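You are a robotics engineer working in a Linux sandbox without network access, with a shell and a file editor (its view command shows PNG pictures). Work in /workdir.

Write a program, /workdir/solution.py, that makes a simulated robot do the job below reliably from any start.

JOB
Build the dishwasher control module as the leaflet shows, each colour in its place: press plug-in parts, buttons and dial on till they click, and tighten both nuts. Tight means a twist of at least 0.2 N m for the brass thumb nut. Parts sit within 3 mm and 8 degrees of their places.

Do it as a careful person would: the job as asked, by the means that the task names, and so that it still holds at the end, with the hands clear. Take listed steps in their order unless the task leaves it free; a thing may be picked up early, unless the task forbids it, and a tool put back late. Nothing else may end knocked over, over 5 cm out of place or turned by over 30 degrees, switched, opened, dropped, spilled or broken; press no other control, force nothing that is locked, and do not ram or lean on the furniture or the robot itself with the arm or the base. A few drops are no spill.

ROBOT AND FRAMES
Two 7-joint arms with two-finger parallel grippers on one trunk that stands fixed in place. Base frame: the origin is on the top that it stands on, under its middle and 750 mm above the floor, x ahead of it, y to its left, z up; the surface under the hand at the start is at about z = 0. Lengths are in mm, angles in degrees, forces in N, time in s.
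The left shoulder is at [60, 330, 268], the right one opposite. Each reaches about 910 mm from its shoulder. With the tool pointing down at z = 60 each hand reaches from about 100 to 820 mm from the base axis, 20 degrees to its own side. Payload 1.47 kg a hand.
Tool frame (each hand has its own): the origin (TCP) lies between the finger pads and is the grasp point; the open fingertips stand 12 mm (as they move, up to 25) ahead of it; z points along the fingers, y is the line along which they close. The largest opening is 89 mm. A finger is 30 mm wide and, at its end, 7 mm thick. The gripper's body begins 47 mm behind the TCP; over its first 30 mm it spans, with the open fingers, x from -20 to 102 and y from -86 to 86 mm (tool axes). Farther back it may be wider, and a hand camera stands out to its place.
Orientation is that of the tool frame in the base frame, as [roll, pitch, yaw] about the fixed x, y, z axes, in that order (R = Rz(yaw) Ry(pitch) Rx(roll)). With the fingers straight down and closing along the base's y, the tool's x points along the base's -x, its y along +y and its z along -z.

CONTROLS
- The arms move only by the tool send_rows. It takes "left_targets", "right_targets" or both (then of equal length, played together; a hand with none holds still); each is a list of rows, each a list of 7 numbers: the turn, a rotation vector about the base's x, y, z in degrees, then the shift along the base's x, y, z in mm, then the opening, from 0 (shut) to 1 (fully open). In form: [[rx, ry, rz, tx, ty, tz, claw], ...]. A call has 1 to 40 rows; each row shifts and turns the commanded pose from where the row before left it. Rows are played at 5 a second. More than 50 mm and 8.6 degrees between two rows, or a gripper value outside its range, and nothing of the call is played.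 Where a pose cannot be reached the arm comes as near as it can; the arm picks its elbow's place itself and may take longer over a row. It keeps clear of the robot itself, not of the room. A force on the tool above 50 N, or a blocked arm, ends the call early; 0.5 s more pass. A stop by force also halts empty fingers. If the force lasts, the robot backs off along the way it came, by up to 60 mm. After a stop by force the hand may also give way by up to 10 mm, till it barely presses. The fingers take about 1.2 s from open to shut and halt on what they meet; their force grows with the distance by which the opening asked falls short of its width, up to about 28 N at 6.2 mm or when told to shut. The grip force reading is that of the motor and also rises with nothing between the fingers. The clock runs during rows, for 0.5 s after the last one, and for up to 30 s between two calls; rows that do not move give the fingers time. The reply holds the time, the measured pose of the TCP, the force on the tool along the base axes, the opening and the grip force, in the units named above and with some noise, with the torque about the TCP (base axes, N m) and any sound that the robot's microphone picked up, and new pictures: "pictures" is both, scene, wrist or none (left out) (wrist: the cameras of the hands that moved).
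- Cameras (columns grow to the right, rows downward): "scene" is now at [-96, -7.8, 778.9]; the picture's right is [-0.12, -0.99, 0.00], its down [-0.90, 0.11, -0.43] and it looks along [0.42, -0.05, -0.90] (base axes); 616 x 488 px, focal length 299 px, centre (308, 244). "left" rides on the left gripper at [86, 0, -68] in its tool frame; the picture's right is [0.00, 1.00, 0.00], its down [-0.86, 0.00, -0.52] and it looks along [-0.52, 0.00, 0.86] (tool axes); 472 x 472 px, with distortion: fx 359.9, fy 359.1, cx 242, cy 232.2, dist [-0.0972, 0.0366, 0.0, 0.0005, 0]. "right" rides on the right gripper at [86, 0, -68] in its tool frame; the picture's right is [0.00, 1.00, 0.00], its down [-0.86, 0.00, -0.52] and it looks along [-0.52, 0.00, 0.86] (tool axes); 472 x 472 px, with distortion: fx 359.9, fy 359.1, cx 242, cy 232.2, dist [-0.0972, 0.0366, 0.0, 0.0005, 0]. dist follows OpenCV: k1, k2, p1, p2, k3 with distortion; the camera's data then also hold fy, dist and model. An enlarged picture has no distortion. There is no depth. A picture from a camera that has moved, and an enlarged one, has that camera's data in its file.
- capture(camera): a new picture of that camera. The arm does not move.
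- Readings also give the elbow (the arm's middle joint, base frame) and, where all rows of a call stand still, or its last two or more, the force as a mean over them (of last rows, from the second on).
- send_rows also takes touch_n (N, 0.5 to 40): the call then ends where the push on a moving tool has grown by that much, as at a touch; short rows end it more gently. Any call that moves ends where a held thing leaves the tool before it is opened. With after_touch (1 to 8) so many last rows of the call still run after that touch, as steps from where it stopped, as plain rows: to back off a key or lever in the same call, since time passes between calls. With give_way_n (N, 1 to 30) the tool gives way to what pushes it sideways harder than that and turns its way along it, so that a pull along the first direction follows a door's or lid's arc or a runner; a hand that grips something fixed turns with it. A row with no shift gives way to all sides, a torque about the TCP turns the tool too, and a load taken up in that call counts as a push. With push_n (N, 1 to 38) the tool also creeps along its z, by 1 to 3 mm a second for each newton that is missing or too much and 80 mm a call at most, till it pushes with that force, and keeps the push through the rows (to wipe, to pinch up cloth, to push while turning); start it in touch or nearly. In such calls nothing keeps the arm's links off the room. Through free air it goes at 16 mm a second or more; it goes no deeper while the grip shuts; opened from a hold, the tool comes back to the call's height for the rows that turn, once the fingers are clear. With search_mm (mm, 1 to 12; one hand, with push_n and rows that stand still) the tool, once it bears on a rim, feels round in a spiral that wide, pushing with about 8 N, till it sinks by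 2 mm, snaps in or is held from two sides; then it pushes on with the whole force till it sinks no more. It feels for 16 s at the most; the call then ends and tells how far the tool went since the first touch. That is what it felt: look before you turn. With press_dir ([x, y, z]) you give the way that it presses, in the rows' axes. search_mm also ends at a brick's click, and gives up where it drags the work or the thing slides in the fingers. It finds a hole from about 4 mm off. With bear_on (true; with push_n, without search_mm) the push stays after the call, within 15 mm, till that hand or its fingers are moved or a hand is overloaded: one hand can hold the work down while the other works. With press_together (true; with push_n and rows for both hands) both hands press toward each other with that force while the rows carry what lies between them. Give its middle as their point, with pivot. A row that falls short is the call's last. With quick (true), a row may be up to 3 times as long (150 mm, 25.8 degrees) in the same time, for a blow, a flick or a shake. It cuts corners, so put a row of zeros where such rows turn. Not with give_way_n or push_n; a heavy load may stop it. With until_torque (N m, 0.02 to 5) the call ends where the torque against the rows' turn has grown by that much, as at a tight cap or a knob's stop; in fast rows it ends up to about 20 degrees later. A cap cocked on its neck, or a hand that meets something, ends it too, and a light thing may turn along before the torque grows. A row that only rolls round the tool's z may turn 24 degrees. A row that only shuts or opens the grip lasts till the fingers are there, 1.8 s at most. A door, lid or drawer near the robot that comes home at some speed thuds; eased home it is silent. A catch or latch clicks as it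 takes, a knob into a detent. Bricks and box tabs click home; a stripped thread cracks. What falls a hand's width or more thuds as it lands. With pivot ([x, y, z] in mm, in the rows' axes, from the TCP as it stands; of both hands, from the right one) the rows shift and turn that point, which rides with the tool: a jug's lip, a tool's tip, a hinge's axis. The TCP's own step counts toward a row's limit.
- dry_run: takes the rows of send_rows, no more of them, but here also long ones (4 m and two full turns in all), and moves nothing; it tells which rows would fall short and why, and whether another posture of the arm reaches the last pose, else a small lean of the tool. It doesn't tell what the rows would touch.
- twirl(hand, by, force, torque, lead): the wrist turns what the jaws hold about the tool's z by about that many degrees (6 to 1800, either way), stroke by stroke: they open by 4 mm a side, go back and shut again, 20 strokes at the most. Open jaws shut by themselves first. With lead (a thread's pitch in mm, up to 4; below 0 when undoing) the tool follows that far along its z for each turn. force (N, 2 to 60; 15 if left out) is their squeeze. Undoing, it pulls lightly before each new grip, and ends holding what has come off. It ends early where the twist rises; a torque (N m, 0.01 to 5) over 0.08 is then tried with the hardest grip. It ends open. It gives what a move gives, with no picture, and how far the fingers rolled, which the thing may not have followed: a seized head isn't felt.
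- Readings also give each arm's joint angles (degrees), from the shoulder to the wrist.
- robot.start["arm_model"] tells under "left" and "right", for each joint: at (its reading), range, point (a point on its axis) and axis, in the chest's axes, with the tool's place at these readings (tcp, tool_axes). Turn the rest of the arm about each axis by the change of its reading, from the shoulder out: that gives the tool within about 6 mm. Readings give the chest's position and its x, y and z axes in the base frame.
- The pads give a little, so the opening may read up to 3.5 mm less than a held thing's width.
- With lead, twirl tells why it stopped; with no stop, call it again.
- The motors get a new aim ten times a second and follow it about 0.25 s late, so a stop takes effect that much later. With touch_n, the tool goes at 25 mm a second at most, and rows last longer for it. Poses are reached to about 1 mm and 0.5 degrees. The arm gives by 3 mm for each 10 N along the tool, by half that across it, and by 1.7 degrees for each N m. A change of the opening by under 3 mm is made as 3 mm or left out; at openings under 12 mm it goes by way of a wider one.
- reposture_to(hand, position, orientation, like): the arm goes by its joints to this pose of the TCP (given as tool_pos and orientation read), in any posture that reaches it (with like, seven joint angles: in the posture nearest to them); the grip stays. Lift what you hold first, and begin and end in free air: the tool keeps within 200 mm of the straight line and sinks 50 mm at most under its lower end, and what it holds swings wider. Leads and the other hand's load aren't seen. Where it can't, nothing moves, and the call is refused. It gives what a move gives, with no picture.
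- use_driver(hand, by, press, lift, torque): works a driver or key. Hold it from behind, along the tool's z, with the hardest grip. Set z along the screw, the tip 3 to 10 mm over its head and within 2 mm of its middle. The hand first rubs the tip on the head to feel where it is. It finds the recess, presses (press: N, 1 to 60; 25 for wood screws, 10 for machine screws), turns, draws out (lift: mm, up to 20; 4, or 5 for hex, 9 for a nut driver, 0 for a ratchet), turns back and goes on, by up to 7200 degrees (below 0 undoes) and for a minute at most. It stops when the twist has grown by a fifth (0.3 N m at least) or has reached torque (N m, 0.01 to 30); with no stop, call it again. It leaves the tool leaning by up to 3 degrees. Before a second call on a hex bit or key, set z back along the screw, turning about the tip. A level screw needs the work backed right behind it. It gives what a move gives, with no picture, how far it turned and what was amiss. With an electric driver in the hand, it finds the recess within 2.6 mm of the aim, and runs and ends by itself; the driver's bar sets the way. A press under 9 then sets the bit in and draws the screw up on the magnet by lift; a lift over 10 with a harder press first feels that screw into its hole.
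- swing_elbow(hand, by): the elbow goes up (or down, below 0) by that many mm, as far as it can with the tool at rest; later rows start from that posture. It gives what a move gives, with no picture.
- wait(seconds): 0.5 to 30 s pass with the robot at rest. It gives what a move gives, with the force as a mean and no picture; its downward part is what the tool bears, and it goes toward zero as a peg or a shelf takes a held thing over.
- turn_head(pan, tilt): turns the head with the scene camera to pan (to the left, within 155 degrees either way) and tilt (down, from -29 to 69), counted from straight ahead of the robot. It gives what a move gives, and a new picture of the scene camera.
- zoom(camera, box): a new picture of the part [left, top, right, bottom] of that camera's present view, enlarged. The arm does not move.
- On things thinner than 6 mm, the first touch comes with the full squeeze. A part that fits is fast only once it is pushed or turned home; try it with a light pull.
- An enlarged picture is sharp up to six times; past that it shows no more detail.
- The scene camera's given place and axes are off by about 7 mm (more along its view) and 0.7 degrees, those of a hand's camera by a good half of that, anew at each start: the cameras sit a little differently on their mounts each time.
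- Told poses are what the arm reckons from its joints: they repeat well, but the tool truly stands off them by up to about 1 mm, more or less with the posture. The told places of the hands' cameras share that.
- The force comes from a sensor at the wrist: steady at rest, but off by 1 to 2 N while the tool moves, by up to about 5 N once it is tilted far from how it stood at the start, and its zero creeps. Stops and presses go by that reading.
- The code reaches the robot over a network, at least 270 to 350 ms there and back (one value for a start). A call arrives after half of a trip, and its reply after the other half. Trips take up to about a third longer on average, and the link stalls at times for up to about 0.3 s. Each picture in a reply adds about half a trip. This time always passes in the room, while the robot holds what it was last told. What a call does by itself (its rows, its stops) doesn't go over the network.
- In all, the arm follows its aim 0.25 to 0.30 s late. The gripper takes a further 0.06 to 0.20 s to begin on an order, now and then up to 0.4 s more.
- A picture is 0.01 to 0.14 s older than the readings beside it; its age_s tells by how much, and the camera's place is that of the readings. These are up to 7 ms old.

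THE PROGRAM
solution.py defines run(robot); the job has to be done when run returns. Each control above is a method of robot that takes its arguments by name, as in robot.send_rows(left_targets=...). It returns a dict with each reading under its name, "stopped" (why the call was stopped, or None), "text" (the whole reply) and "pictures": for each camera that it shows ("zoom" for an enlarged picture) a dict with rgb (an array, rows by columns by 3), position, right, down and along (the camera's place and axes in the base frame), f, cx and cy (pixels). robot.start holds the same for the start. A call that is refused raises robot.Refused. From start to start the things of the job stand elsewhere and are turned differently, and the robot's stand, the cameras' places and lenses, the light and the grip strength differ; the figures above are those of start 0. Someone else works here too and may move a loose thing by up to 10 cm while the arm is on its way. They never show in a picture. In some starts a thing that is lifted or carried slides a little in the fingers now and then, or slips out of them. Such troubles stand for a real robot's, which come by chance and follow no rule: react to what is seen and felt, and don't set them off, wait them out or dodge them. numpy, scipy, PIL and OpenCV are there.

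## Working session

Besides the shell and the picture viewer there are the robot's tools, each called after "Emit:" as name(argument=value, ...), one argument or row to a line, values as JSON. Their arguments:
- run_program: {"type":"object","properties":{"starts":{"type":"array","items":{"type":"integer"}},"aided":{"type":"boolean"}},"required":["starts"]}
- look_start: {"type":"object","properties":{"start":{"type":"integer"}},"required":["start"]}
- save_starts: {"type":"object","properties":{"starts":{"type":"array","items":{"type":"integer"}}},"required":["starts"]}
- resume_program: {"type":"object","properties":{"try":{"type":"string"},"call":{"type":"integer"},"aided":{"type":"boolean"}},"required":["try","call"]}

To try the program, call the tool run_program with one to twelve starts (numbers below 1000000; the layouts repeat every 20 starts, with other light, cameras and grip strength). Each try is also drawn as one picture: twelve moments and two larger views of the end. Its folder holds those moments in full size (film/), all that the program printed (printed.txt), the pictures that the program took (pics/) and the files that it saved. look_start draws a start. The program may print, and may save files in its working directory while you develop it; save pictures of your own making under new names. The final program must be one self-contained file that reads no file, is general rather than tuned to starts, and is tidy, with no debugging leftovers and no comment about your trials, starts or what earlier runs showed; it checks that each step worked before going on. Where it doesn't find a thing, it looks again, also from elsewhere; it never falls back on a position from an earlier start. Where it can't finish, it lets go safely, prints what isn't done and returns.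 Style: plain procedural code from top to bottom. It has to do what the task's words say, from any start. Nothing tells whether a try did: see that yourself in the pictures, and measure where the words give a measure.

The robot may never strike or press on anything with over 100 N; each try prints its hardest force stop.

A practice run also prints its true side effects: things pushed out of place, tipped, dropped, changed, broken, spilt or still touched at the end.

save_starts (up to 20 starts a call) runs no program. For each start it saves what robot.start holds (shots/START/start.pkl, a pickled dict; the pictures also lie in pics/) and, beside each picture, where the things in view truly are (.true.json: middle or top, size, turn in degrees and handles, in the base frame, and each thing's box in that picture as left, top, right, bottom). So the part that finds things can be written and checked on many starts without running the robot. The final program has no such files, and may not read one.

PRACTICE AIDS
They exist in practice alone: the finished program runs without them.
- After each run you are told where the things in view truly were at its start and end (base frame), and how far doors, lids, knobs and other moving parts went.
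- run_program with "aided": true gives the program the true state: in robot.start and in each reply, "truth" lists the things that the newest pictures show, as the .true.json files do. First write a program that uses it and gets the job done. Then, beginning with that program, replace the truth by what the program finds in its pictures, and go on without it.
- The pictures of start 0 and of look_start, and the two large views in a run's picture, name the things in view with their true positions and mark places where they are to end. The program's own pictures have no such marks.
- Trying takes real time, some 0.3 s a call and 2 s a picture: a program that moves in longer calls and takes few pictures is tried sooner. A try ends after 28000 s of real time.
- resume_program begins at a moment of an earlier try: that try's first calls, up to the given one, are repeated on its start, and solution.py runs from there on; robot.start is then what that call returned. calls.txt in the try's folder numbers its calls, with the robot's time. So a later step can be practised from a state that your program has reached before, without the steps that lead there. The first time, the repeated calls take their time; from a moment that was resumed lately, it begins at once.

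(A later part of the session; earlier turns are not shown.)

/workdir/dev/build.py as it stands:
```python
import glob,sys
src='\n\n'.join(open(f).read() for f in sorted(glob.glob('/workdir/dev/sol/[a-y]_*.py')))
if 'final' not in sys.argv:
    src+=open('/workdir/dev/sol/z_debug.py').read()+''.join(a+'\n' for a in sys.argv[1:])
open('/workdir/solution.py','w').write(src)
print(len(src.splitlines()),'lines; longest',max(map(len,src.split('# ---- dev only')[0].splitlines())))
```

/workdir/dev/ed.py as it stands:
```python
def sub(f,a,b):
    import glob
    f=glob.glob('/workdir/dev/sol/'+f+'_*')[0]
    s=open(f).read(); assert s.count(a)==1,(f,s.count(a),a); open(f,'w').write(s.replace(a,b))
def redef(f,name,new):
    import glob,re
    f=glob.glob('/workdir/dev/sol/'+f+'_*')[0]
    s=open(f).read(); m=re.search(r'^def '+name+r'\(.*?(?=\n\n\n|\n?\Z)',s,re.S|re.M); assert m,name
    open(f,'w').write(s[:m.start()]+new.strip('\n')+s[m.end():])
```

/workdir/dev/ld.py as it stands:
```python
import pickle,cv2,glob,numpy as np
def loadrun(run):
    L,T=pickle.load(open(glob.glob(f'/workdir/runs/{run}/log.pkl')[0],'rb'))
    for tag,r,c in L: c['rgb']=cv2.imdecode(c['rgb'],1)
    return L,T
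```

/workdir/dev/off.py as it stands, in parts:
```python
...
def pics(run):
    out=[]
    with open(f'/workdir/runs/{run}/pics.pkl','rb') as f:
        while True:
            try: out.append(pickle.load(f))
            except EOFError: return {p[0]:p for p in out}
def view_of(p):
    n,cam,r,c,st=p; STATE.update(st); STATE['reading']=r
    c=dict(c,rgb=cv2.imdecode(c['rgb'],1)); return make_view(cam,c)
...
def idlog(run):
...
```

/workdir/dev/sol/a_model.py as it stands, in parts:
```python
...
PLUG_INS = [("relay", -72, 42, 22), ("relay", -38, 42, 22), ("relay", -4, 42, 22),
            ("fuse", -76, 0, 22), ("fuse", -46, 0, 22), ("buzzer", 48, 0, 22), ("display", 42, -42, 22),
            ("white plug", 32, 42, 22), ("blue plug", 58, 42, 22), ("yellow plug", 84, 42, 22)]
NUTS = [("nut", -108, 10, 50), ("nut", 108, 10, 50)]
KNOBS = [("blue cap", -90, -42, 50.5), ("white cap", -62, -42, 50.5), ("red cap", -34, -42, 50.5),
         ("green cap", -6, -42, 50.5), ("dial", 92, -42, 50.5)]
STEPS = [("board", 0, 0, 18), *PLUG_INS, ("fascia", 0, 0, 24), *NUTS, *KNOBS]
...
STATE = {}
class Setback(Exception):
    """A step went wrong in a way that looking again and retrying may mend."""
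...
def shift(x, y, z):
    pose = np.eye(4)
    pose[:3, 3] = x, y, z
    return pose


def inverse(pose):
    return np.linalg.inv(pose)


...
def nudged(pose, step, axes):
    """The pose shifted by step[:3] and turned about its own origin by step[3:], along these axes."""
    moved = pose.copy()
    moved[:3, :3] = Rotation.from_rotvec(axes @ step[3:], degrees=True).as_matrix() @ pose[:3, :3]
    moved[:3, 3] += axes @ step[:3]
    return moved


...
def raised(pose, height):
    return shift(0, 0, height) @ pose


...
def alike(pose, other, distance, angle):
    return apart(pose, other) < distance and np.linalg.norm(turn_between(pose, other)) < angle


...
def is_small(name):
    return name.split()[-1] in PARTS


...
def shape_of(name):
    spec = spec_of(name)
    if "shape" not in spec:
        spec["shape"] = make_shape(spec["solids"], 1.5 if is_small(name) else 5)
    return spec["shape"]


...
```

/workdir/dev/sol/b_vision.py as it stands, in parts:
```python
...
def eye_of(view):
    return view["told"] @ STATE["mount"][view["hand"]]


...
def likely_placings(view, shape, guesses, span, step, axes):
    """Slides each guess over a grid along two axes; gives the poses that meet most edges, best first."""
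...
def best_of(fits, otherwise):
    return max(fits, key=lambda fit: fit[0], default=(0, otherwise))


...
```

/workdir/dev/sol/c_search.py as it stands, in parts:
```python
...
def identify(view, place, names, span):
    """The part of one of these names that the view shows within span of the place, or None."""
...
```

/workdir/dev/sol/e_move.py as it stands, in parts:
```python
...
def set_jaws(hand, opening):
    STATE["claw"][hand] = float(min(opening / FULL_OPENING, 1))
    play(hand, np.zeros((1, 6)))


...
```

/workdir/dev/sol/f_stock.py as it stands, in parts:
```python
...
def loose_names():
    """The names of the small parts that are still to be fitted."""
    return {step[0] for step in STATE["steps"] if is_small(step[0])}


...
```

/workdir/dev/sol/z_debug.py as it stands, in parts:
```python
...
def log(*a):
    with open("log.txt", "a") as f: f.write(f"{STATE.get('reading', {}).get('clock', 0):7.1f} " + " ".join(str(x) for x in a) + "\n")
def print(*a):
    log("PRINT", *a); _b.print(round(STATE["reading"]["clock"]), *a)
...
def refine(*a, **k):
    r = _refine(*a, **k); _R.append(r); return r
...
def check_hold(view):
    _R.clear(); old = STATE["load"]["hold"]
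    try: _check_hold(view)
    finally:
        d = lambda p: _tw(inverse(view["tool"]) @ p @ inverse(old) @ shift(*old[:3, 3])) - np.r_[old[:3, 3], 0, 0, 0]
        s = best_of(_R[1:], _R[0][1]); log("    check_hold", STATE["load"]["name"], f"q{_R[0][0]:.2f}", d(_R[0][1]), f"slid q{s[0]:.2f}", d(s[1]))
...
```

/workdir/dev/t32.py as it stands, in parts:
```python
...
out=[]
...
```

```bash
cd /workdir/dev; cat > t34.py <<'E'
exec(open('/workdir/dev/off.py').read())
rng=np.random.default_rng(0)
for s in map(int,sys.argv[1:]):
    P=pics(f'017_start{s}'); last=None; out=[]; miss=[]
    for n,p in P.items():
        ld=p[4]['load']
        if not ld or not is_small(ld['name']): continue
        key=ld['origin'][:3,3].round(2).tolist()
        if key==last: continue
        last=key
        v=view_of(p); old=ld['hold'].copy(); check_hold(v); true=STATE['load']['hold']; d=(true-old)[:3,3]
        if np.abs(d).max()>.9: out.append(f"#{n} {ld['name']} {d.round(1)}")
        for sl in (3,4,5.5,7):
            STATE['load']['hold']=shift(0,0,-sl)@old; check_hold(v); e=(STATE['load']['hold']-true)[:3,3]
            if np.abs(e).max()>1: miss.append(f"#{n} {ld['name']} {sl} {e.round(1)}")
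    print(s,'moved',out,'\n   missed',miss)
E
export OMP_NUM_THREADS=1; (python3 t34.py 0 4 7 11 13 > /tmp/a.txt 2>&1 & python3 t34.py 14 16 17 18 19 > /tmp/b.txt 2>&1; wait); cat /tmp/a.txt /tmp/b.txt | cut -c1-900
```

```text
0 moved [] 
   missed ['#333 white plug 3 [ 2.3 -0.  -2.9]', '#406 blue plug 3 [ 2.3 -0.  -2.9]', '#439 yellow plug 3 [ 2.1  0.  -2.9]']
4 moved ['#188 fuse [-1.4  0.1 -0.1]', '#231 buzzer [-1.2  0.   0. ]'] 
   missed ['#188 fuse 3 [ 1.4 -0.  -1.5]', '#188 fuse 4 [ 1.4 -0.  -1.5]', '#188 fuse 5.5 [ 1.4 -0.  -1.5]', '#188 fuse 7 [ 1.5 -0.  -1.5]', '#231 buzzer 3 [ 1.2  0.  -0.8]', '#231 buzzer 4 [ 1.1 -0.  -0.7]', '#231 buzzer 5.5 [ 1.1 -0.1 -0.6]', '#231 buzzer 7 [ 1.1  0.  -0.7]', '#375 blue plug 3 [ 2.3 -0.1 -2.9]', '#574 nut 4 [ 0.8 -0.  -1.1]', '#574 nut 5.5 [ 0.8 -0.  -1.1]', '#574 nut 7 [ 0.8 -0.  -1.1]']
7 moved ['#269 relay [-0.9  0.2 -0.1]', '#445 blue plug [-1.4  0.3 -0.1]', '#505 nut [-1.2 -0.  -0.1]', '#614 nut [-0.9 -0.2 -0.1]'] 
   missed ['#226 relay 3 [ 2.  -0.  -2.9]', '#445 blue plug 3 [ 2.4  0.1 -2.9]', '#445 blue plug 4 [ 1.4  0.1 -1.5]', '#445 blue plug 5.5 [ 1.4  0.1 -1.6]', '#445 blue plug 7 [ 1.4  0.  -1.4]', '#464 yellow plug 4 [ 3.  -0.  -3.9]', '#464 yellow plug 7 [ 0.8  0.1 -1.3]', '#505 nut 3 [ 1.2 -0.  -1. ]', '#505 nut 4 [ 1.2 -0.  -1. ]', '#505 nut 5.5 [ 1.1 -0.  -1. ]', '#505 nut 7 [ 1.1 -0.  -1. ]']
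11 moved ['#291 display [ 1.2 -0.9  0.1]'] 
   missed ['#291 display 3 [-1.2 -0.   1.1]', '#291 display 4 [-1.2 -0.   1. ]', '#291 display 5.5 [-1.2 -0.   1.1]', '#291 display 7 [-1.2 -0.   1.1]', '#478 nut 4 [ 0.9 -0.  -1.1]', '#478 nut 5.5 [ 0.9  0.  -1.3]', '#478 nut 7 [ 0.9 -0.  -1.3]']
13 moved ['#379 buzzer [-1.5  0.2  0. ]'] 
   missed ['#379 buzzer 3 [ 1.9 -0.  -3. ]', '#379 buzzer 4 [ 1.4 -0.1 -0.8]', '#379 buzzer 5.5 [ 1.5 -0.  -2.4]', '#379 buzzer 7 [ 1.4 -0.1 -0.9]']
14 moved ['#160 relay [-1.3 -0.8 -0.1]', '#206 relay [-0.9 -0.7 -0.1]', '#295 relay [-1.6 -0.7 -0.1]', '#367 fuse [-1.2 -0.8 -0. ]', '#399 fuse [-0.4 -0.9 -0. ]', '#470 white plug [-1.2 -0.6 -0.1]', '#822 green cap [-1.5 -0.  -0. ]'] 
   missed ['#160 relay 3 [ 1.3  0.2 -1.2]', '#160 relay 4 [ 1.3  0.2 -1.2]', '#160 relay 5.5 [ 1.2  0.2 -1.2]', '#160 relay 7 [ 1.2  0.2 -1.2]', '#206 relay 3 [ 1.   0.1 -1.1]', '#206 relay 4 [ 1.   0.1 -1.1]', '#206 relay 5.5 [ 1.   0.1 -1.3]', '#206 relay 7 [ 1.  -0.  -1.2]', '#295 relay 3 [ 2.3  0.2 -2.8]', '#295 relay 4 [ 1.6  0.1 -1.8]', '#295 relay 5.5 [ 1.6  0.1 -1.9]', '#295 relay 7 [ 1.7  0.1 -1.9]', '#367 fuse 3 [ 1.8 -0.2 -2.9]', '#367 fuse 4 [ 2.3 -0.2 -3.9]', '#367 fuse 5.5 [ 1.3 -0.1 -2.1]', '#367 fuse 7 [ 1.3 -0.1 -2.1]', '#470 white plug 3 [ 2.5 -0.1 -2.9]', '#470 white plug 4 [ 1.2 -0.  -1.4]', '#470 white plug 5.5 [ 1.2 -0.  -1.3]', '#470 white plug 7 [ 1.1 -0.  -1.3]', '#822 green cap 3 [ 1.4  0.  -1.6]', '#822 green cap 4 [ 1.4  0.  -1.6]', '#822 green cap 5.5 [ 1.4  0.  -1.6]', '#822 green cap 7 [ 1.4  0.  -1.6]']
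16 moved ['#299 buzzer [-1.2 -0.3 -0. ]'] 
   missed ['#192 relay 3 [ 2.2  0.  -2.9]', '#192 relay 4 [ 0.3 -0.1 -1.2]', '#234 relay 3 [ 2.4  0.  -2.7]', '#277 fuse 3 [ 2.5 -0.1 -2.8]', '#299 buzzer 3 [ 1.5  0.1 -3. ]', '#299 buzzer 4 [ 2.4  0.  -3.9]', '#299 buzzer 5.5 [ 1.2 -0.1 -1. ]', '#299 buzzer 7 [ 1.1 -0.1 -0.9]', '#402 white plug 3 [ 2.4  0.1 -2.9]', '#402 white plug 4 [ 2.8  0.2 -3.9]', '#419 white plug 3 [ 2.5  0.1 -2.9]', '#419 white plug 4 [ 0.8  0.  -1.1]', '#419 white plug 5.5 [ 0.8  0.  -1.1]', '#419 white plug 7 [ 0.8  0.  -1.1]']
17 moved ['#303 relay [-0.  -0.3  2.7]', '#457 fuse [-1.1 -0.2 -0.1]', '#513 buzzer [-0.9 -0.3  0. ]', '#531 buzzer [-1.1 -0.2  0. ]', '#549 buzzer [-1.5 -0.2  0. ]', '#594 white plug [-1.  -0.2 -0.1]'] 
   missed ['#340 relay 3 [ 2.1 -0.1 -2.8]', '#457 fuse 3 [ 2.3 -0.1 -2.8]', '#457 fuse 4 [ 1.1 -0.1 -1.3]', '#457 fuse 5.5 [ 1.1 -0.1 -1.3]', '#457 fuse 7 [ 1.1 -0.1 -1.4]', '#475 fuse 3 [ 2.3 -0.1 -2.8]', '#475 fuse 4 [ 0.9 -0.1 -1.2]', '#475 fuse 5.5 [ 0.9 -0.1 -1.2]', '#475 fuse 7 [ 0.9 -0.1 -1.3]', '#531 buzzer 3 [ 1.9  0.  -3. ]', '#531 buzzer 4 [ 1.  -0.1 -0.2]', '#549 buzzer 3 [ 1.7  0.2 -3. ]', '#549 buzzer 4 [ 1.5  0.2 -1.1]', '#549 buzzer 5.5 [ 1.5  0.2 -1.3]', '#549 buzzer 7 [ 1.4  0.2 -1.2]', '#594 white plug 3 [ 2.2  0.1 -2.9]', '#594 white plug 4 [ 2.8  0.2 -3.9]', '#594 white plug 5.5 [ 1.   0.1 -1.4]', '#594 white plug 7 [ 1.   0.1 -1.3]', '#642 blue plug 3 [ 2.4 -0.  -2.9]', '#808 nut 3 [ 2.4 -0.1 -2.6]']
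18 moved ['#970 red cap [-1.3  0.2 -0. ]', '#988 green cap [-0.9  0.2 -0. ]'] 
   missed ['#298 relay 4 [-0.6 -0.   1. ]', '#298 relay 5.5 [-0.6 -0.   1.1]', '#587 blue plug 3 [ 2.  -0.  -2.9]', '#970 red cap 3 [ 1.3 -0.  -1.5]', '#970 red cap 4 [ 1.3 -0.  -1.6]', '#970 red cap 5.5 [ 1.3 -0.  -1.5]', '#970 red cap 7 [ 1.3 -0.  -1.5]', '#988 green cap 3 [ 0.9 -0.  -1.1]', '#988 green cap 4 [ 0.9 -0.  -1.1]', '#988 green cap 5.5 [ 0.9 -0.  -1.1]', '#988 green cap 7 [ 0.9 -0.  -1. ]']
19 moved ['#758 buzzer [-1.   0.1  0.1]'] 
   missed ['#291 relay 3 [ 1.9 -0.2 -2.9]']
```

```bash
cd /workdir/dev; python3 - <<'E'
from ed import *
redef('h','check_hold','''
def explain_shift(view, expected, pose):
    """Along the line of sight, puts a part at the expected height or, if that leaves it too far out, below."""
    axes = view["tool"][:3, :3]
    offset, sight = (pose - expected)[:3, 3] @ axes, (pose - eye_of(view))[:3, 3] @ axes
    level, slid = offset - sight * offset[2] / sight[2], offset - sight * offset[0] / sight[0]
    return shift(*axes @ (slid if level[0] > 1.4 else level)) @ expected


def check_hold(view):
    """Measures how the load sits in the fingers: it may have slid down, and a large one may have swung."""
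    load, tool = STATE["load"], view["tool"]
    shape, expected, axes = shape_of(load["name"]), tool @ load["hold"], tool[:3, :3]
    if is_small(load["name"]):
        fits = [refine(view, shape, raised(expected, -slide), (1, .3, .2, 0, 0, 0), axes) for slide in range(0, 9, 2)]
        fits = [(quality, explain_shift(view, expected, pose)) for quality, pose in fits]
    else:
        fits = [refine(view, shape, expected, (1, .3, .2, 1, 1, 1), axes)]
        guesses = [nudged(expected, np.r_[0, 0, 0, 0, swing, 0], axes) for swing in range(-20, 21, 4)]
        fits += [refine(view, shape, start, (2, .3, 2, 1, 8, 1), axes)
                 for start in likely_placings(view, shape, guesses, 9, 1, axes.T[::2])[:5]]
    quality, pose = best_of([(fits[0][0] + .03, fits[0][1]), *fits[1:]], expected)
    if quality > .35:
        load["hold"] = inverse(tool) @ pose
    if not alike(tool @ load["hold"], expected, 20, 15):
        raise Setback(f"the {load['name']} has swung in the fingers")
''')
E
sed -i 's/if np.abs(e).max()>1: miss/if np.abs(e).max()>1.9: miss/' t34.py
export OMP_NUM_THREADS=1; (python3 t34.py 0 4 7 11 13 > /tmp/a.txt 2>&1 & python3 t34.py 14 16 17 18 19 > /tmp/b.txt 2>&1; wait); cat /tmp/a.txt /tmp/b.txt | cut -c1-600
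```

```text
0 moved [] 
   missed []
4 moved ['#127 relay [-0.9 -0.2  0. ]', '#188 fuse [-1.5  0.1 -0. ]', '#231 buzzer [-1.2  0.  -0. ]'] 
   missed ['#188 fuse 3 [ 2.8 -0.  -3. ]']
7 moved ['#269 relay [-1.   0.2 -0. ]', '#445 blue plug [-1.5  0.3  0. ]', '#505 nut [-1.3 -0.   0. ]', '#614 nut [-1.  -0.2  0. ]'] 
   missed ['#445 blue plug 3 [ 2.5  0.1 -3. ]', '#445 blue plug 4 [ 1.5  0.1 -2.1]']
11 moved ['#291 display [ 1.2 -0.9 -0. ]', '#478 nut [-0.9 -0.5  0. ]'] 
   missed []
13 moved ['#323 fuse [ 0.9 -0.8  0. ]', '#379 buzzer [-1.5  0.2  0. ]'] 
   missed []
14 moved ['#160 relay [-1.4 -0.8  0. ]', '#206 relay [-1.  -0.7  0. ]', '#295 relay [-1.7 -0.7 -0. ]', '#367 fuse [-1.3 -0.8  0. ]', '#399 fuse [-0.4 -0.9  0. ]', '#470 white plug [-1.2 -0.6  0. ]', '#822 green cap [-1.5 -0.  -0. ]'] 
   missed ['#295 relay 3 [ 2.8  0.  -3. ]', '#295 relay 4 [ 1.7  0.1 -1.9]', '#367 fuse 3 [ 1.9 -0.2 -3. ]', '#367 fuse 4 [ 2.4 -0.2 -4. ]', '#367 fuse 5.5 [ 1.3 -0.2 -2.5]', '#367 fuse 7 [ 1.3 -0.2 -2.3]', '#470 white plug 3 [ 2.6 -0.1 -3. ]', '#822 green cap 3 [ 2.8  0.  -3. ]']
16 moved ['#299 buzzer [-1.2 -0.3  0. ]', '#419 white plug [-0.9 -0.3  0. ]'] 
   missed ['#299 buzzer 3 [ 1.6  0.1 -3. ]', '#299 buzzer 4 [ 2.5  0.  -4. ]']
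17 moved ['#303 relay [ 0.  -0.3  2.4]', '#457 fuse [-1.1 -0.2  0. ]', '#475 fuse [-0.9 -0.1  0. ]', '#549 buzzer [-1.5 -0.2  0. ]', '#594 white plug [-1.  -0.2  0. ]'] 
   missed ['#457 fuse 3 [ 2.4 -0.1 -3. ]', '#549 buzzer 3 [ 2.8 -0.1 -3. ]', '#594 white plug 3 [ 2.3  0.1 -3. ]', '#594 white plug 4 [ 1.   0.2 -2. ]']
18 moved ['#970 red cap [-1.3  0.2  0. ]', '#988 green cap [-0.9  0.2 -0. ]'] 
   missed ['#970 red cap 3 [ 2.7  0.  -3. ]']
19 moved ['#758 buzzer [-1.   0.1  0. ]', '#1124 nut [-1.  -0.3 -0. ]'] 
   missed []
```

```bash
cd /workdir; for s in 0 4 7 11 13 14 16 17 18 19; do echo -n "$s: search $(grep -c search_mm runs/017_start$s/log.txt) "; grep -c "DONE" runs/017_start$s/log.txt; done; cat > dev/t35.py <<'E'
import re,sys,numpy as np
np.set_printoptions(precision=1,suppress=True,linewidth=200)
# lateral drift between the aimed seat and the place after pushing, in tool axes
for run in sys.argv[1:]:
    out=[];aim=None;last=None;hold=''
    for l in open(f'/workdir/runs/{run}/log.txt'):
        m=re.search(r'seated_tool \[([^]]*)\] az(-?\d+)',l)
        if m: aim=np.array(m[1].split(),float); az=np.radians(float(m[2])); last=None
        m=re.search(r'check_hold (.*?) q[\d.]+ \[([^]]*)\]',l)
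        if m: hold=m[1].split()[-1][:4]+f"({float(m[2].split()[0]):.1f})"
        m=re.search(r"'push_n': (\d+)\} \[([^]]*)\]",l)
        if m and aim is not None and last is None and 'boar' not in hold:
            last=np.array(m[2].split(),float); d=last-aim
            out.append(f"{hold}{d[0]*np.cos(az)+d[1]*np.sin(az):+.1f},{d[0]*np.sin(az)-d[1]*np.cos(az):+.1f},{d[2]:+.0f}")
    print(run,' '.join(out))
E
python3 dev/t35.py 017_start{0,4,7,11,13,14,16,17,18,19}
```

```text
0: search 4 19
4: search 7 19
7: search 5 19
11: search 6 19
13: search 11 19
14: search 10 19
16: search 2 8
17: search 13 19
18: search 4 19
19: search 3 14
017_start0 rela(-0.6)-1.7,-0.7,+1 rela(0.0)-1.7,-1.2,+1 rela(-0.2)+1.7,+0.7,+2 fuse(-0.5)+0.9,+1.4,+1 fuse(-0.8)-1.1,-0.5,+0 buzz(0.2)-1.5,-0.9,-0 disp(0.3)-1.3,-0.1,+0 plug(-0.4)-1.0,-0.7,+0 plug(-0.2)-0.6,-0.4,+0 plug(0.0)+1.7,-0.9,+0 nut(-0.7)-0.2,-0.0,+6 nut(0.2)-0.5,+0.4,+6 cap(-0.2)+0.7,-0.1,-0 cap(0.3)+0.3,-0.8,-0 cap(-0.5)+0.1,-0.8,-0 cap(-0.4)-0.2,-0.6,-0 dial(-0.2)+0.5,-0.8,+0
017_start4 rela(-0.4)+0.2,-0.0,+1 rela(-0.8)+2.6,+0.7,+0 rela(-0.1)+1.6,-0.5,+1 fuse(-1.4)+1.2,-0.5,+0 fuse(-0.6)+1.8,-0.8,+0 buzz(-1.2)+0.7,-0.7,-0 disp(-0.4)+0.8,-0.6,+1 plug(0.3)+0.4,-0.1,-0 plug(-0.4)-0.1,+0.0,-1 plug(-0.6)+1.1,-0.2,+1 nut(-0.6)-0.0,+0.6,+6 nut(-0.7)-0.1,-0.2,+6 cap(-0.1)-0.5,+0.0,-0 cap(-0.6)-0.2,+0.5,-0 cap(-0.5)-0.0,+0.3,-0 cap(-0.6)+0.1,+0.5,-0 dial(0.7)+1.4,-0.1,+1
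017_start7 rela(-0.0)+0.7,+1.1,+1 rela(-0.1)+1.2,+1.7,+1 rela(-0.9)+1.3,+1.8,+1 fuse(-0.5)-1.1,-0.9,+0 fuse(-0.7)-1.4,-0.9,+0 buzz(-0.3)-1.2,-1.1,-0 disp(0.2)+0.7,-0.6,+1 plug(-0.2)+0.0,+0.7,+0 plug(-1.4)+0.5,+1.4,+0 plug(-0.8)+0.1,+0.5,+1 nut(-1.2)-0.3,-0.3,+6 nut(-0.9)-0.1,-0.3,+6 cap(-0.5)+0.5,-0.2,+0 cap(-0.6)+0.1,-0.2,+0 cap(-0.7)+0.2,-0.4,-0 cap(-0.2)-0.6,+0.1,+0 dial(-0.8)+0.2,-1.1,+2
017_start11 rela(-0.0)+0.4,+1.2,+1 rela(-0.3)+0.8,+1.3,+1 rela(-0.4)+1.1,+1.3,+1 fuse(-0.5)-0.6,+1.0,+0 fuse(-0.6)-0.9,-0.8,+0 buzz(0.1)-1.3,-1.0,-1 disp(1.2)-0.0,-0.4,+1 plug(0.4)+2.4,+0.8,+0 plug(-0.0)-0.9,-0.6,+0 plug(0.2)-0.8,-0.1,+0 nut(-0.8)-0.1,-0.5,+5 nut(-0.8)+0.1,-0.4,+6 cap(-0.4)+0.5,+0.2,+0 cap(-0.2)-0.3,-0.1,+0 cap(-0.6)-1.0,+0.6,+0 cap(-0.7)-0.2,-0.3,+0 dial(-0.5)+0.1,+0.3,+0
017_start13 rela(-0.4)-0.7,+0.0,+1 rela(-0.3)-0.8,-0.2,-0 rela(-0.1)+1.4,-1.2,+0 fuse(0.8)+1.7,-1.6,+2 fuse(-0.6)-1.3,-0.9,-0 buzz(-1.5)-2.2,-2.7,-1 disp(-0.2)-0.7,+0.4,+1 plug(0.0)+1.7,+0.2,+0 plug(-0.8)+1.3,+1.5,-0 plug(-0.4)+0.0,+0.2,+0 nut(0.5)+3.3,+4.0,+6 nut(-0.2)+0.1,-1.5,+5 cap(-0.1)+0.7,+0.5,-0 cap(-0.2)-0.3,-0.3,+0 cap(-0.7)-0.4,+0.2,-0 cap(-0.1)-0.2,-0.4,+0 dial(-0.1)-0.6,+1.5,+0
017_start14 rela(-1.3)+0.7,-0.8,+1 rela(-0.9)+0.5,-0.7,+1 rela(-1.6)+0.9,+1.7,+1 fuse(-1.2)-1.1,+1.4,+0 fuse(-0.4)+0.4,+2.0,+0 buzz(-0.9)-1.7,+1.4,-0 disp(-0.0)+1.0,+0.8,+1 plug(-1.2)+0.7,+2.3,-0 plug(-0.7)-1.5,+0.4,+0 plug(-0.7)+0.4,-0.6,+0 nut(-0.4)-0.6,+0.1,+6 nut(-0.1)-0.3,+0.2,+7 cap(-0.6)+1.1,+0.3,-0 cap(0.0)+0.4,+0.8,+0 cap(-0.4)-0.8,+0.3,-0 cap(-1.5)-1.5,+0.7,-2 dial(-0.3)+0.4,+0.6,+2
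017_start16 rela(-0.3)-0.7,-0.3,+1 rela(-0.3)+0.9,+1.1,+1 rela(-0.7)+1.3,+0.4,+1 fuse(-0.3)+1.0,+0.8,+0 fuse(-0.7)+1.1,+0.6,+0 buzz(-0.6)+0.1,+0.8,-1 disp(-0.5)+0.4,-0.1,+0
017_start17 rela(-0.3)-2.1,+0.5,+1 rela(-0.6)-1.8,+1.5,+1 rela(-0.3)+1.9,+0.5,+3 fuse(-1.1)+0.3,-0.1,+0 fuse(-0.9)+0.7,+0.4,+0 buzz(-1.6)-0.6,-0.7,-0 disp(-0.6)+1.2,+0.7,+1 plug(-1.0)+0.5,+0.3,+0 plug(-0.4)+0.9,+0.3,+0 plug(0.0)-1.3,+0.6,+1 nut(-0.7)-0.5,-3.2,+4 nut(-0.5)+0.2,-0.3,+6 cap(-0.7)+0.2,+0.2,-0 cap(-0.3)-0.6,-0.3,-0 cap(0.1)+0.6,-0.6,+0 cap(-0.2)+0.4,-0.7,-0 dial(-0.4)+0.3,-0.1,-0
017_start18 rela(0.5)-0.3,-1.2,+1 rela(-0.0)+0.0,+1.1,+1 rela(-0.7)+0.2,+0.6,+1 fuse(0.2)-0.3,+1.2,+0 fuse(-0.5)-1.1,+0.6,+0 buzz(-0.7)-1.4,+0.2,-0 disp(-0.5)+0.5,-0.1,+1 plug(0.0)+0.4,+1.2,-0 plug(0.2)-0.3,-0.6,+0 plug(-0.5)-0.4,-0.6,-0 nut(0.3)+0.6,+0.4,+7 nut(-0.8)-0.0,+0.1,+7 cap(-0.7)-0.4,-0.6,+0 cap(-0.6)-0.7,+0.5,+0 cap(-1.3)-0.6,+0.0,-0 cap(-0.9)-1.4,+0.4,-0 dial(-0.8)+0.6,+0.7,+1
017_start19 rela(-0.4)+0.4,+1.1,+1 rela(-0.6)+1.3,+0.3,+1 rela(-0.0)+1.5,+0.2,+1 fuse(-0.3)+1.1,+0.8,+0 fuse(-0.3)-1.1,+1.0,-0 buzz(-1.0)-1.1,+1.0,-0 disp(-0.1)+1.9,-0.7,+1 plug(-0.1)+0.9,+0.2,+1 plug(-0.5)-1.4,-0.3,+0 plug(-0.4)+1.9,+0.3,+0 nut(-0.4)+0.0,+0.1,+6 nut(-0.9)-0.2,-0.4,+7
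```

```bash
cd /workdir/dev; cat t21b.py | head -30; export OMP_NUM_THREADS=1; cp t21_0.pkl /tmp/old0.pkl; cp t21_1.pkl /tmp/old1.pkl; (timeout 560 python3 t21.py 0 > /tmp/a.txt 2>&1 & timeout 560 python3 t21.py 1 > /tmp/b.txt 2>&1; wait); tail -3 /tmp/a.txt /tmp/b.txt; python3 - <<'E'
import pickle,numpy as np
for tag,fs in (('old',['/tmp/old0.pkl','/tmp/old1.pkl']),('new',['/workdir/dev/t21_0.pkl','/workdir/dev/t21_1.pkl'])):
    R=sum((pickle.load(open(f,'rb')) for f in fs),[])
    print(tag,'aimed ok',sum(r[2]==0 and r[3] is True or (r[2]==0 and r[3]==True) for r in R),'none',[(r[0],r[1],r[4],round(r[5])) for r in R if r[3] is None])
    print('  wrong',[(r[0],r[1],r[2],r[4],round(r[6][0],2)) for r in R if r[3]==False])
    print('  unsure',[(r[0],r[1],r[4],round(r[6][0],2)) for r in R if r[2]==0 and r[3] and r[6][0]<.53])
E
```

```text
import pickle,numpy as np
np.set_printoptions(precision=2,suppress=True,linewidth=200)
o=sum((pickle.load(open(f'/workdir/dev/t21_{k}.pkl','rb')) for k in (0,1)),[])
print('miss',[x[:6] for x in o if x[3] is None])
for n in sorted({x[4] for x in o}):
    F=np.array([x[6] for x in o if x[3] and x[4]==n]); print(f'{n:12}',len(F),'min',F.min(0) if len(F) else '','med',np.median(F,0) if len(F) else '')
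B=[x for x in o if x[3] is False]; print(len(B))
for x in sorted(B,key=lambda x:-x[6][0])[:32]: print(x[:3],x[4],round(x[5]),np.array(x[6]))
old aimed ok 142 none [(5, 14, 'fuse', 90)]
  wrong [(0, 4, 1, 'nut', np.float64(0.56)), (0, 4, 2, 'dial', np.float64(0.51)), (0, 4, 3, 'display', np.float64(0.62)), (0, 6, 2, 'relay', np.float64(0.56)), (0, 6, 3, 'relay', np.float64(0.56)), (0, 11, 1, 'relay', np.float64(0.65)), (0, 16, 1, 'relay', np.float64(0.59)), (0, 17, 1, 'display', np.float64(0.55)), (0, 17, 2, 'white plug', np.float64(0.53)), (0, 17, 3, 'white plug', np.float64(0.56)), (0, 20, 1, 'display', np.float64(0.53)), (0, 20, 2, 'display', np.float64(0.5)), (0, 21, 1, 'display', np.float64(0.66)), (0, 21, 2, 'dial', np.float64(0.56)), (0, 21, 3, 'dial', np.float64(0.55)), (2, 4, 0, 'dial', np.float64(0.73)), (2, 4, 2, 'relay', np.float64(0.56)), (2, 15, 1, 'relay', np.float64(0.51)), (2, 16, 1, 'relay', np.float64(0.53)), (2, 16, 3, 'relay', np.float64(0.55)), (2, 17, 3, 'nut', np.float64(0.56)), (2, 18, 2, 'relay', np.float64(0.54)), (2, 18, 3, 'nut', np.float64(0.55)), (2, 20, 3, 'nut', np.float64(0.54)), (2, 23, 1, 'white cap', np.float64(0.57)), (2, 23, 2, 'red cap', np.float64(0.72)), (2, 23, 3, 'white plug', np.float64(0.64)), (4, 20, 1, 'relay', np.float64(0.6)), (4, 20, 3, 'relay', np.float64(0.63)), (4, 22, 1, 'display', np.float64(0.51)), (4, 25, 1, 'nut', np.float64(0.59)), (4, 27, 1, 'white plug', np.float64(0.61)), (6, 4, 1, 'relay', np.float64(0.62)), (6, 4, 3, 'relay', np.float64(0.71)), (6, 8, 2, 'relay', np.float64(0.5)), (6, 8, 3, 'display', np.float64(0.54)), (6, 9, 2, 'relay', np.float64(0.62)), (6, 9, 3, 'nut', np.float64(0.57)), (6, 15, 1, 'nut', np.float64(0.55)), (6, 17, 1, 'display', np.float64(0.69)), (6, 17, 2, 'white cap', np.float64(0.53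)), (6, 17, 3, 'display', np.float64(0.71)), (6, 18, 1, 'nut', np.float64(0.51)), (6, 20, 1, 'relay', np.float64(0.65)), (6, 25, 1, 'nut', np.float64(0.66)), (6, 25, 2, 'nut', np.float64(0.66)), (8, 7, 2, 'dial', np.float64(0.58)), (8, 13, 1, 'relay', np.float64(0.59)), (8, 17, 1, 'relay', np.float64(0.56)), (8, 17, 2, 'white cap', np.float64(0.63)), (8, 18, 2, 'blue cap', np.float64(0.65)), (8, 21, 1, 'relay', np.float64(0.6)), (8, 22, 3, 'white cap', np.float64(0.71)), (1, 4, 1, 'dial', np.float64(0.54)), (1, 7, 1, 'relay', np.float64(0.58)), (1, 7, 2, 'display', np.float64(0.71)), (1, 17, 2, 'white cap', np.float64(0.6)), (1, 21, 2, 'display', np.float64(0.66)), (1, 22, 2, 'nut', np.float64(0.6)), (1, 22, 3, 'fuse', np.float64(0.52)), (3, 5, 1, 'white cap', np.float64(0.54)), (3, 5, 2, 'display', np.float64(0.52)), (3, 13, 1, 'fuse', np.float64(0.55)), (3, 13, 3, 'nut', np.float64(0.51)), (3, 17, 3, 'relay', np.float64(0.55)), (3, 19, 1, 'yellow plug', np.float64(0.76)), (3, 21, 1, 'white plug', np.float64(0.51)), (5, 5, 1, 'display', np.float64(0.58)), (5, 5, 2, 'relay', np.float64(0.52)), (5, 7, 1, 'nut', np.float64(0.71)), (5, 7, 2, 'dial', np.float64(0.54)), (5, 8, 1, 'display', np.float64(0.6)), (5, 8, 3, 'relay', np.float64(0.5)), (5, 16, 2, 'relay', np.float64(0.61)), (5, 16, 3, 'buzzer', np.float64(0.65)), (5, 17, 1, 'display', np.float64(0.6)), (5, 17, 3, 'nut', np.float64(0.55)), (5, 18, 1, 'relay', np.float64(0.56)), (5, 22, 1, 'display', np.float64(0.57)), (5, 22, 2, 'display', np.float64(0.5)), (7, 14, 1, 'relay', np.float64(0.51)), (7, 18, 2, 'relay', np.float64(0.55)), (7, 20, 1, 'display', np.float64(0.66)), (7, 20, 2, 'display', np.float64(0.66)), (7, 20, 3, 'nut', np.float64(0.51)), (7, 21, 2, 'buzzer', np.float64(0.83)), (9, 5, 3, 'display', np.float64(0.62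)), (9, 12, 1, 'fuse', np.float64(0.56)), (9, 20, 1, 'white plug', np.float64(0.53)), (9, 20, 3, 'white plug', np.float64(0.5)), (9, 22, 1, 'buzzer', np.float64(0.75))]
  unsure []
new aimed ok 143 none []
  wrong [(0, 6, 1, 'nut', np.float64(0.69)), (0, 11, 1, 'relay', np.float64(0.49)), (2, 4, 0, 'dial', np.float64(0.6)), (2, 23, 1, 'white cap', np.float64(0.49)), (8, 17, 2, 'white cap', np.float64(0.55)), (8, 18, 2, 'blue cap', np.float64(0.45)), (8, 22, 1, 'fuse', np.float64(0.56)), (8, 22, 3, 'white cap', np.float64(0.54)), (1, 17, 2, 'white cap', np.float64(0.48)), (3, 19, 1, 'yellow plug', np.float64(0.65)), (5, 7, 1, 'nut', np.float64(0.63)), (5, 16, 2, 'relay', np.float64(0.46)), (7, 21, 2, 'fuse', np.float64(0.63)), (9, 22, 1, 'display', np.float64(0.56))]
  unsure [(4, 15, 'white cap', np.float64(0.46))]tail: option used in invalid context -- 3
```

```bash
cd /workdir/dev; cat > t36.py <<'E'
exec(open('/workdir/dev/off.py').read())
# replay all identify calls of a run and list those whose result changes
for run in sys.argv[1:]:
    P=pics(run); ch=[]; k=0
    for n,pl,res in idlog(run):
        v=view_of(P[n]); th=identify(v,np.r_[pl[:2]],loose_names(),8); k+=1
        new=th['name'] if th else 'None'; old=res.split(' q')[0]
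        if new!=old: ch.append(f"#{n} {res[:22]} -> {new} {th['quality'] if th else 0:.2f}")
    print(run,k,ch)
E
export OMP_NUM_THREADS=1; (timeout 570 python3 t36.py 017_start{19,0,4,7,11} > /tmp/a.txt 2>&1 & timeout 570 python3 t36.py 017_start{13,14,16,17,18} > /tmp/b.txt 2>&1; wait); cat /tmp/a.txt /tmp/b.txt
```

```text
017_start19 439 ['#47 buzzer q0.62 [348.8 28 -> relay 0.54', '#101 None -> relay 0.45', '#126 nut q0.46 [192.6 249.2 -> None 0.00', '#138 relay q0.48 [220.8 420 -> None 0.00', '#247 None -> buzzer 0.48', '#414 None -> relay 0.59', '#433 None -> white cap 0.84', '#482 None -> relay 0.57']
017_start0 112 []
017_start4 43 []
017_start7 45 []
017_start11 47 []
```

```bash
cd /workdir/dev; cat >> sol/z_debug.py <<'E'
DROP = False; _DROPPED = set()
_begin = begin
def begin(robot):
    _begin(robot)
    if DROP:
        rng = np.random.default_rng(int(abs(sum(robot.start["left_joint angles"])) * 1000))
        plug, late = [PLUG_INS[k] for k in rng.permutation(10)], [(NUTS + KNOBS)[k] for k in rng.permutation(7)]
        STATE["steps"] = [STEPS[0], *plug, STEPS[11], *late] if rng.random() < .55 else [STEPS[0], STEPS[11], *late, *plug]
_carry_to_seat = carry_to_seat
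def carry_to_seat(step):
    r = _carry_to_seat(step)
    if DROP and is_small(step[0]) and step not in _DROPPED:
        _DROPPED.add(step); h = STATE["load"]["hand"]; log("TEST DROP", step)
        set_jaws(h, STATE["load"]["width"] + 8); set_jaws(h, 0)
    return r
E
python3 build.py "DROP=True" "CAP=1100"
```

```text
2043 lines; longest 120
```

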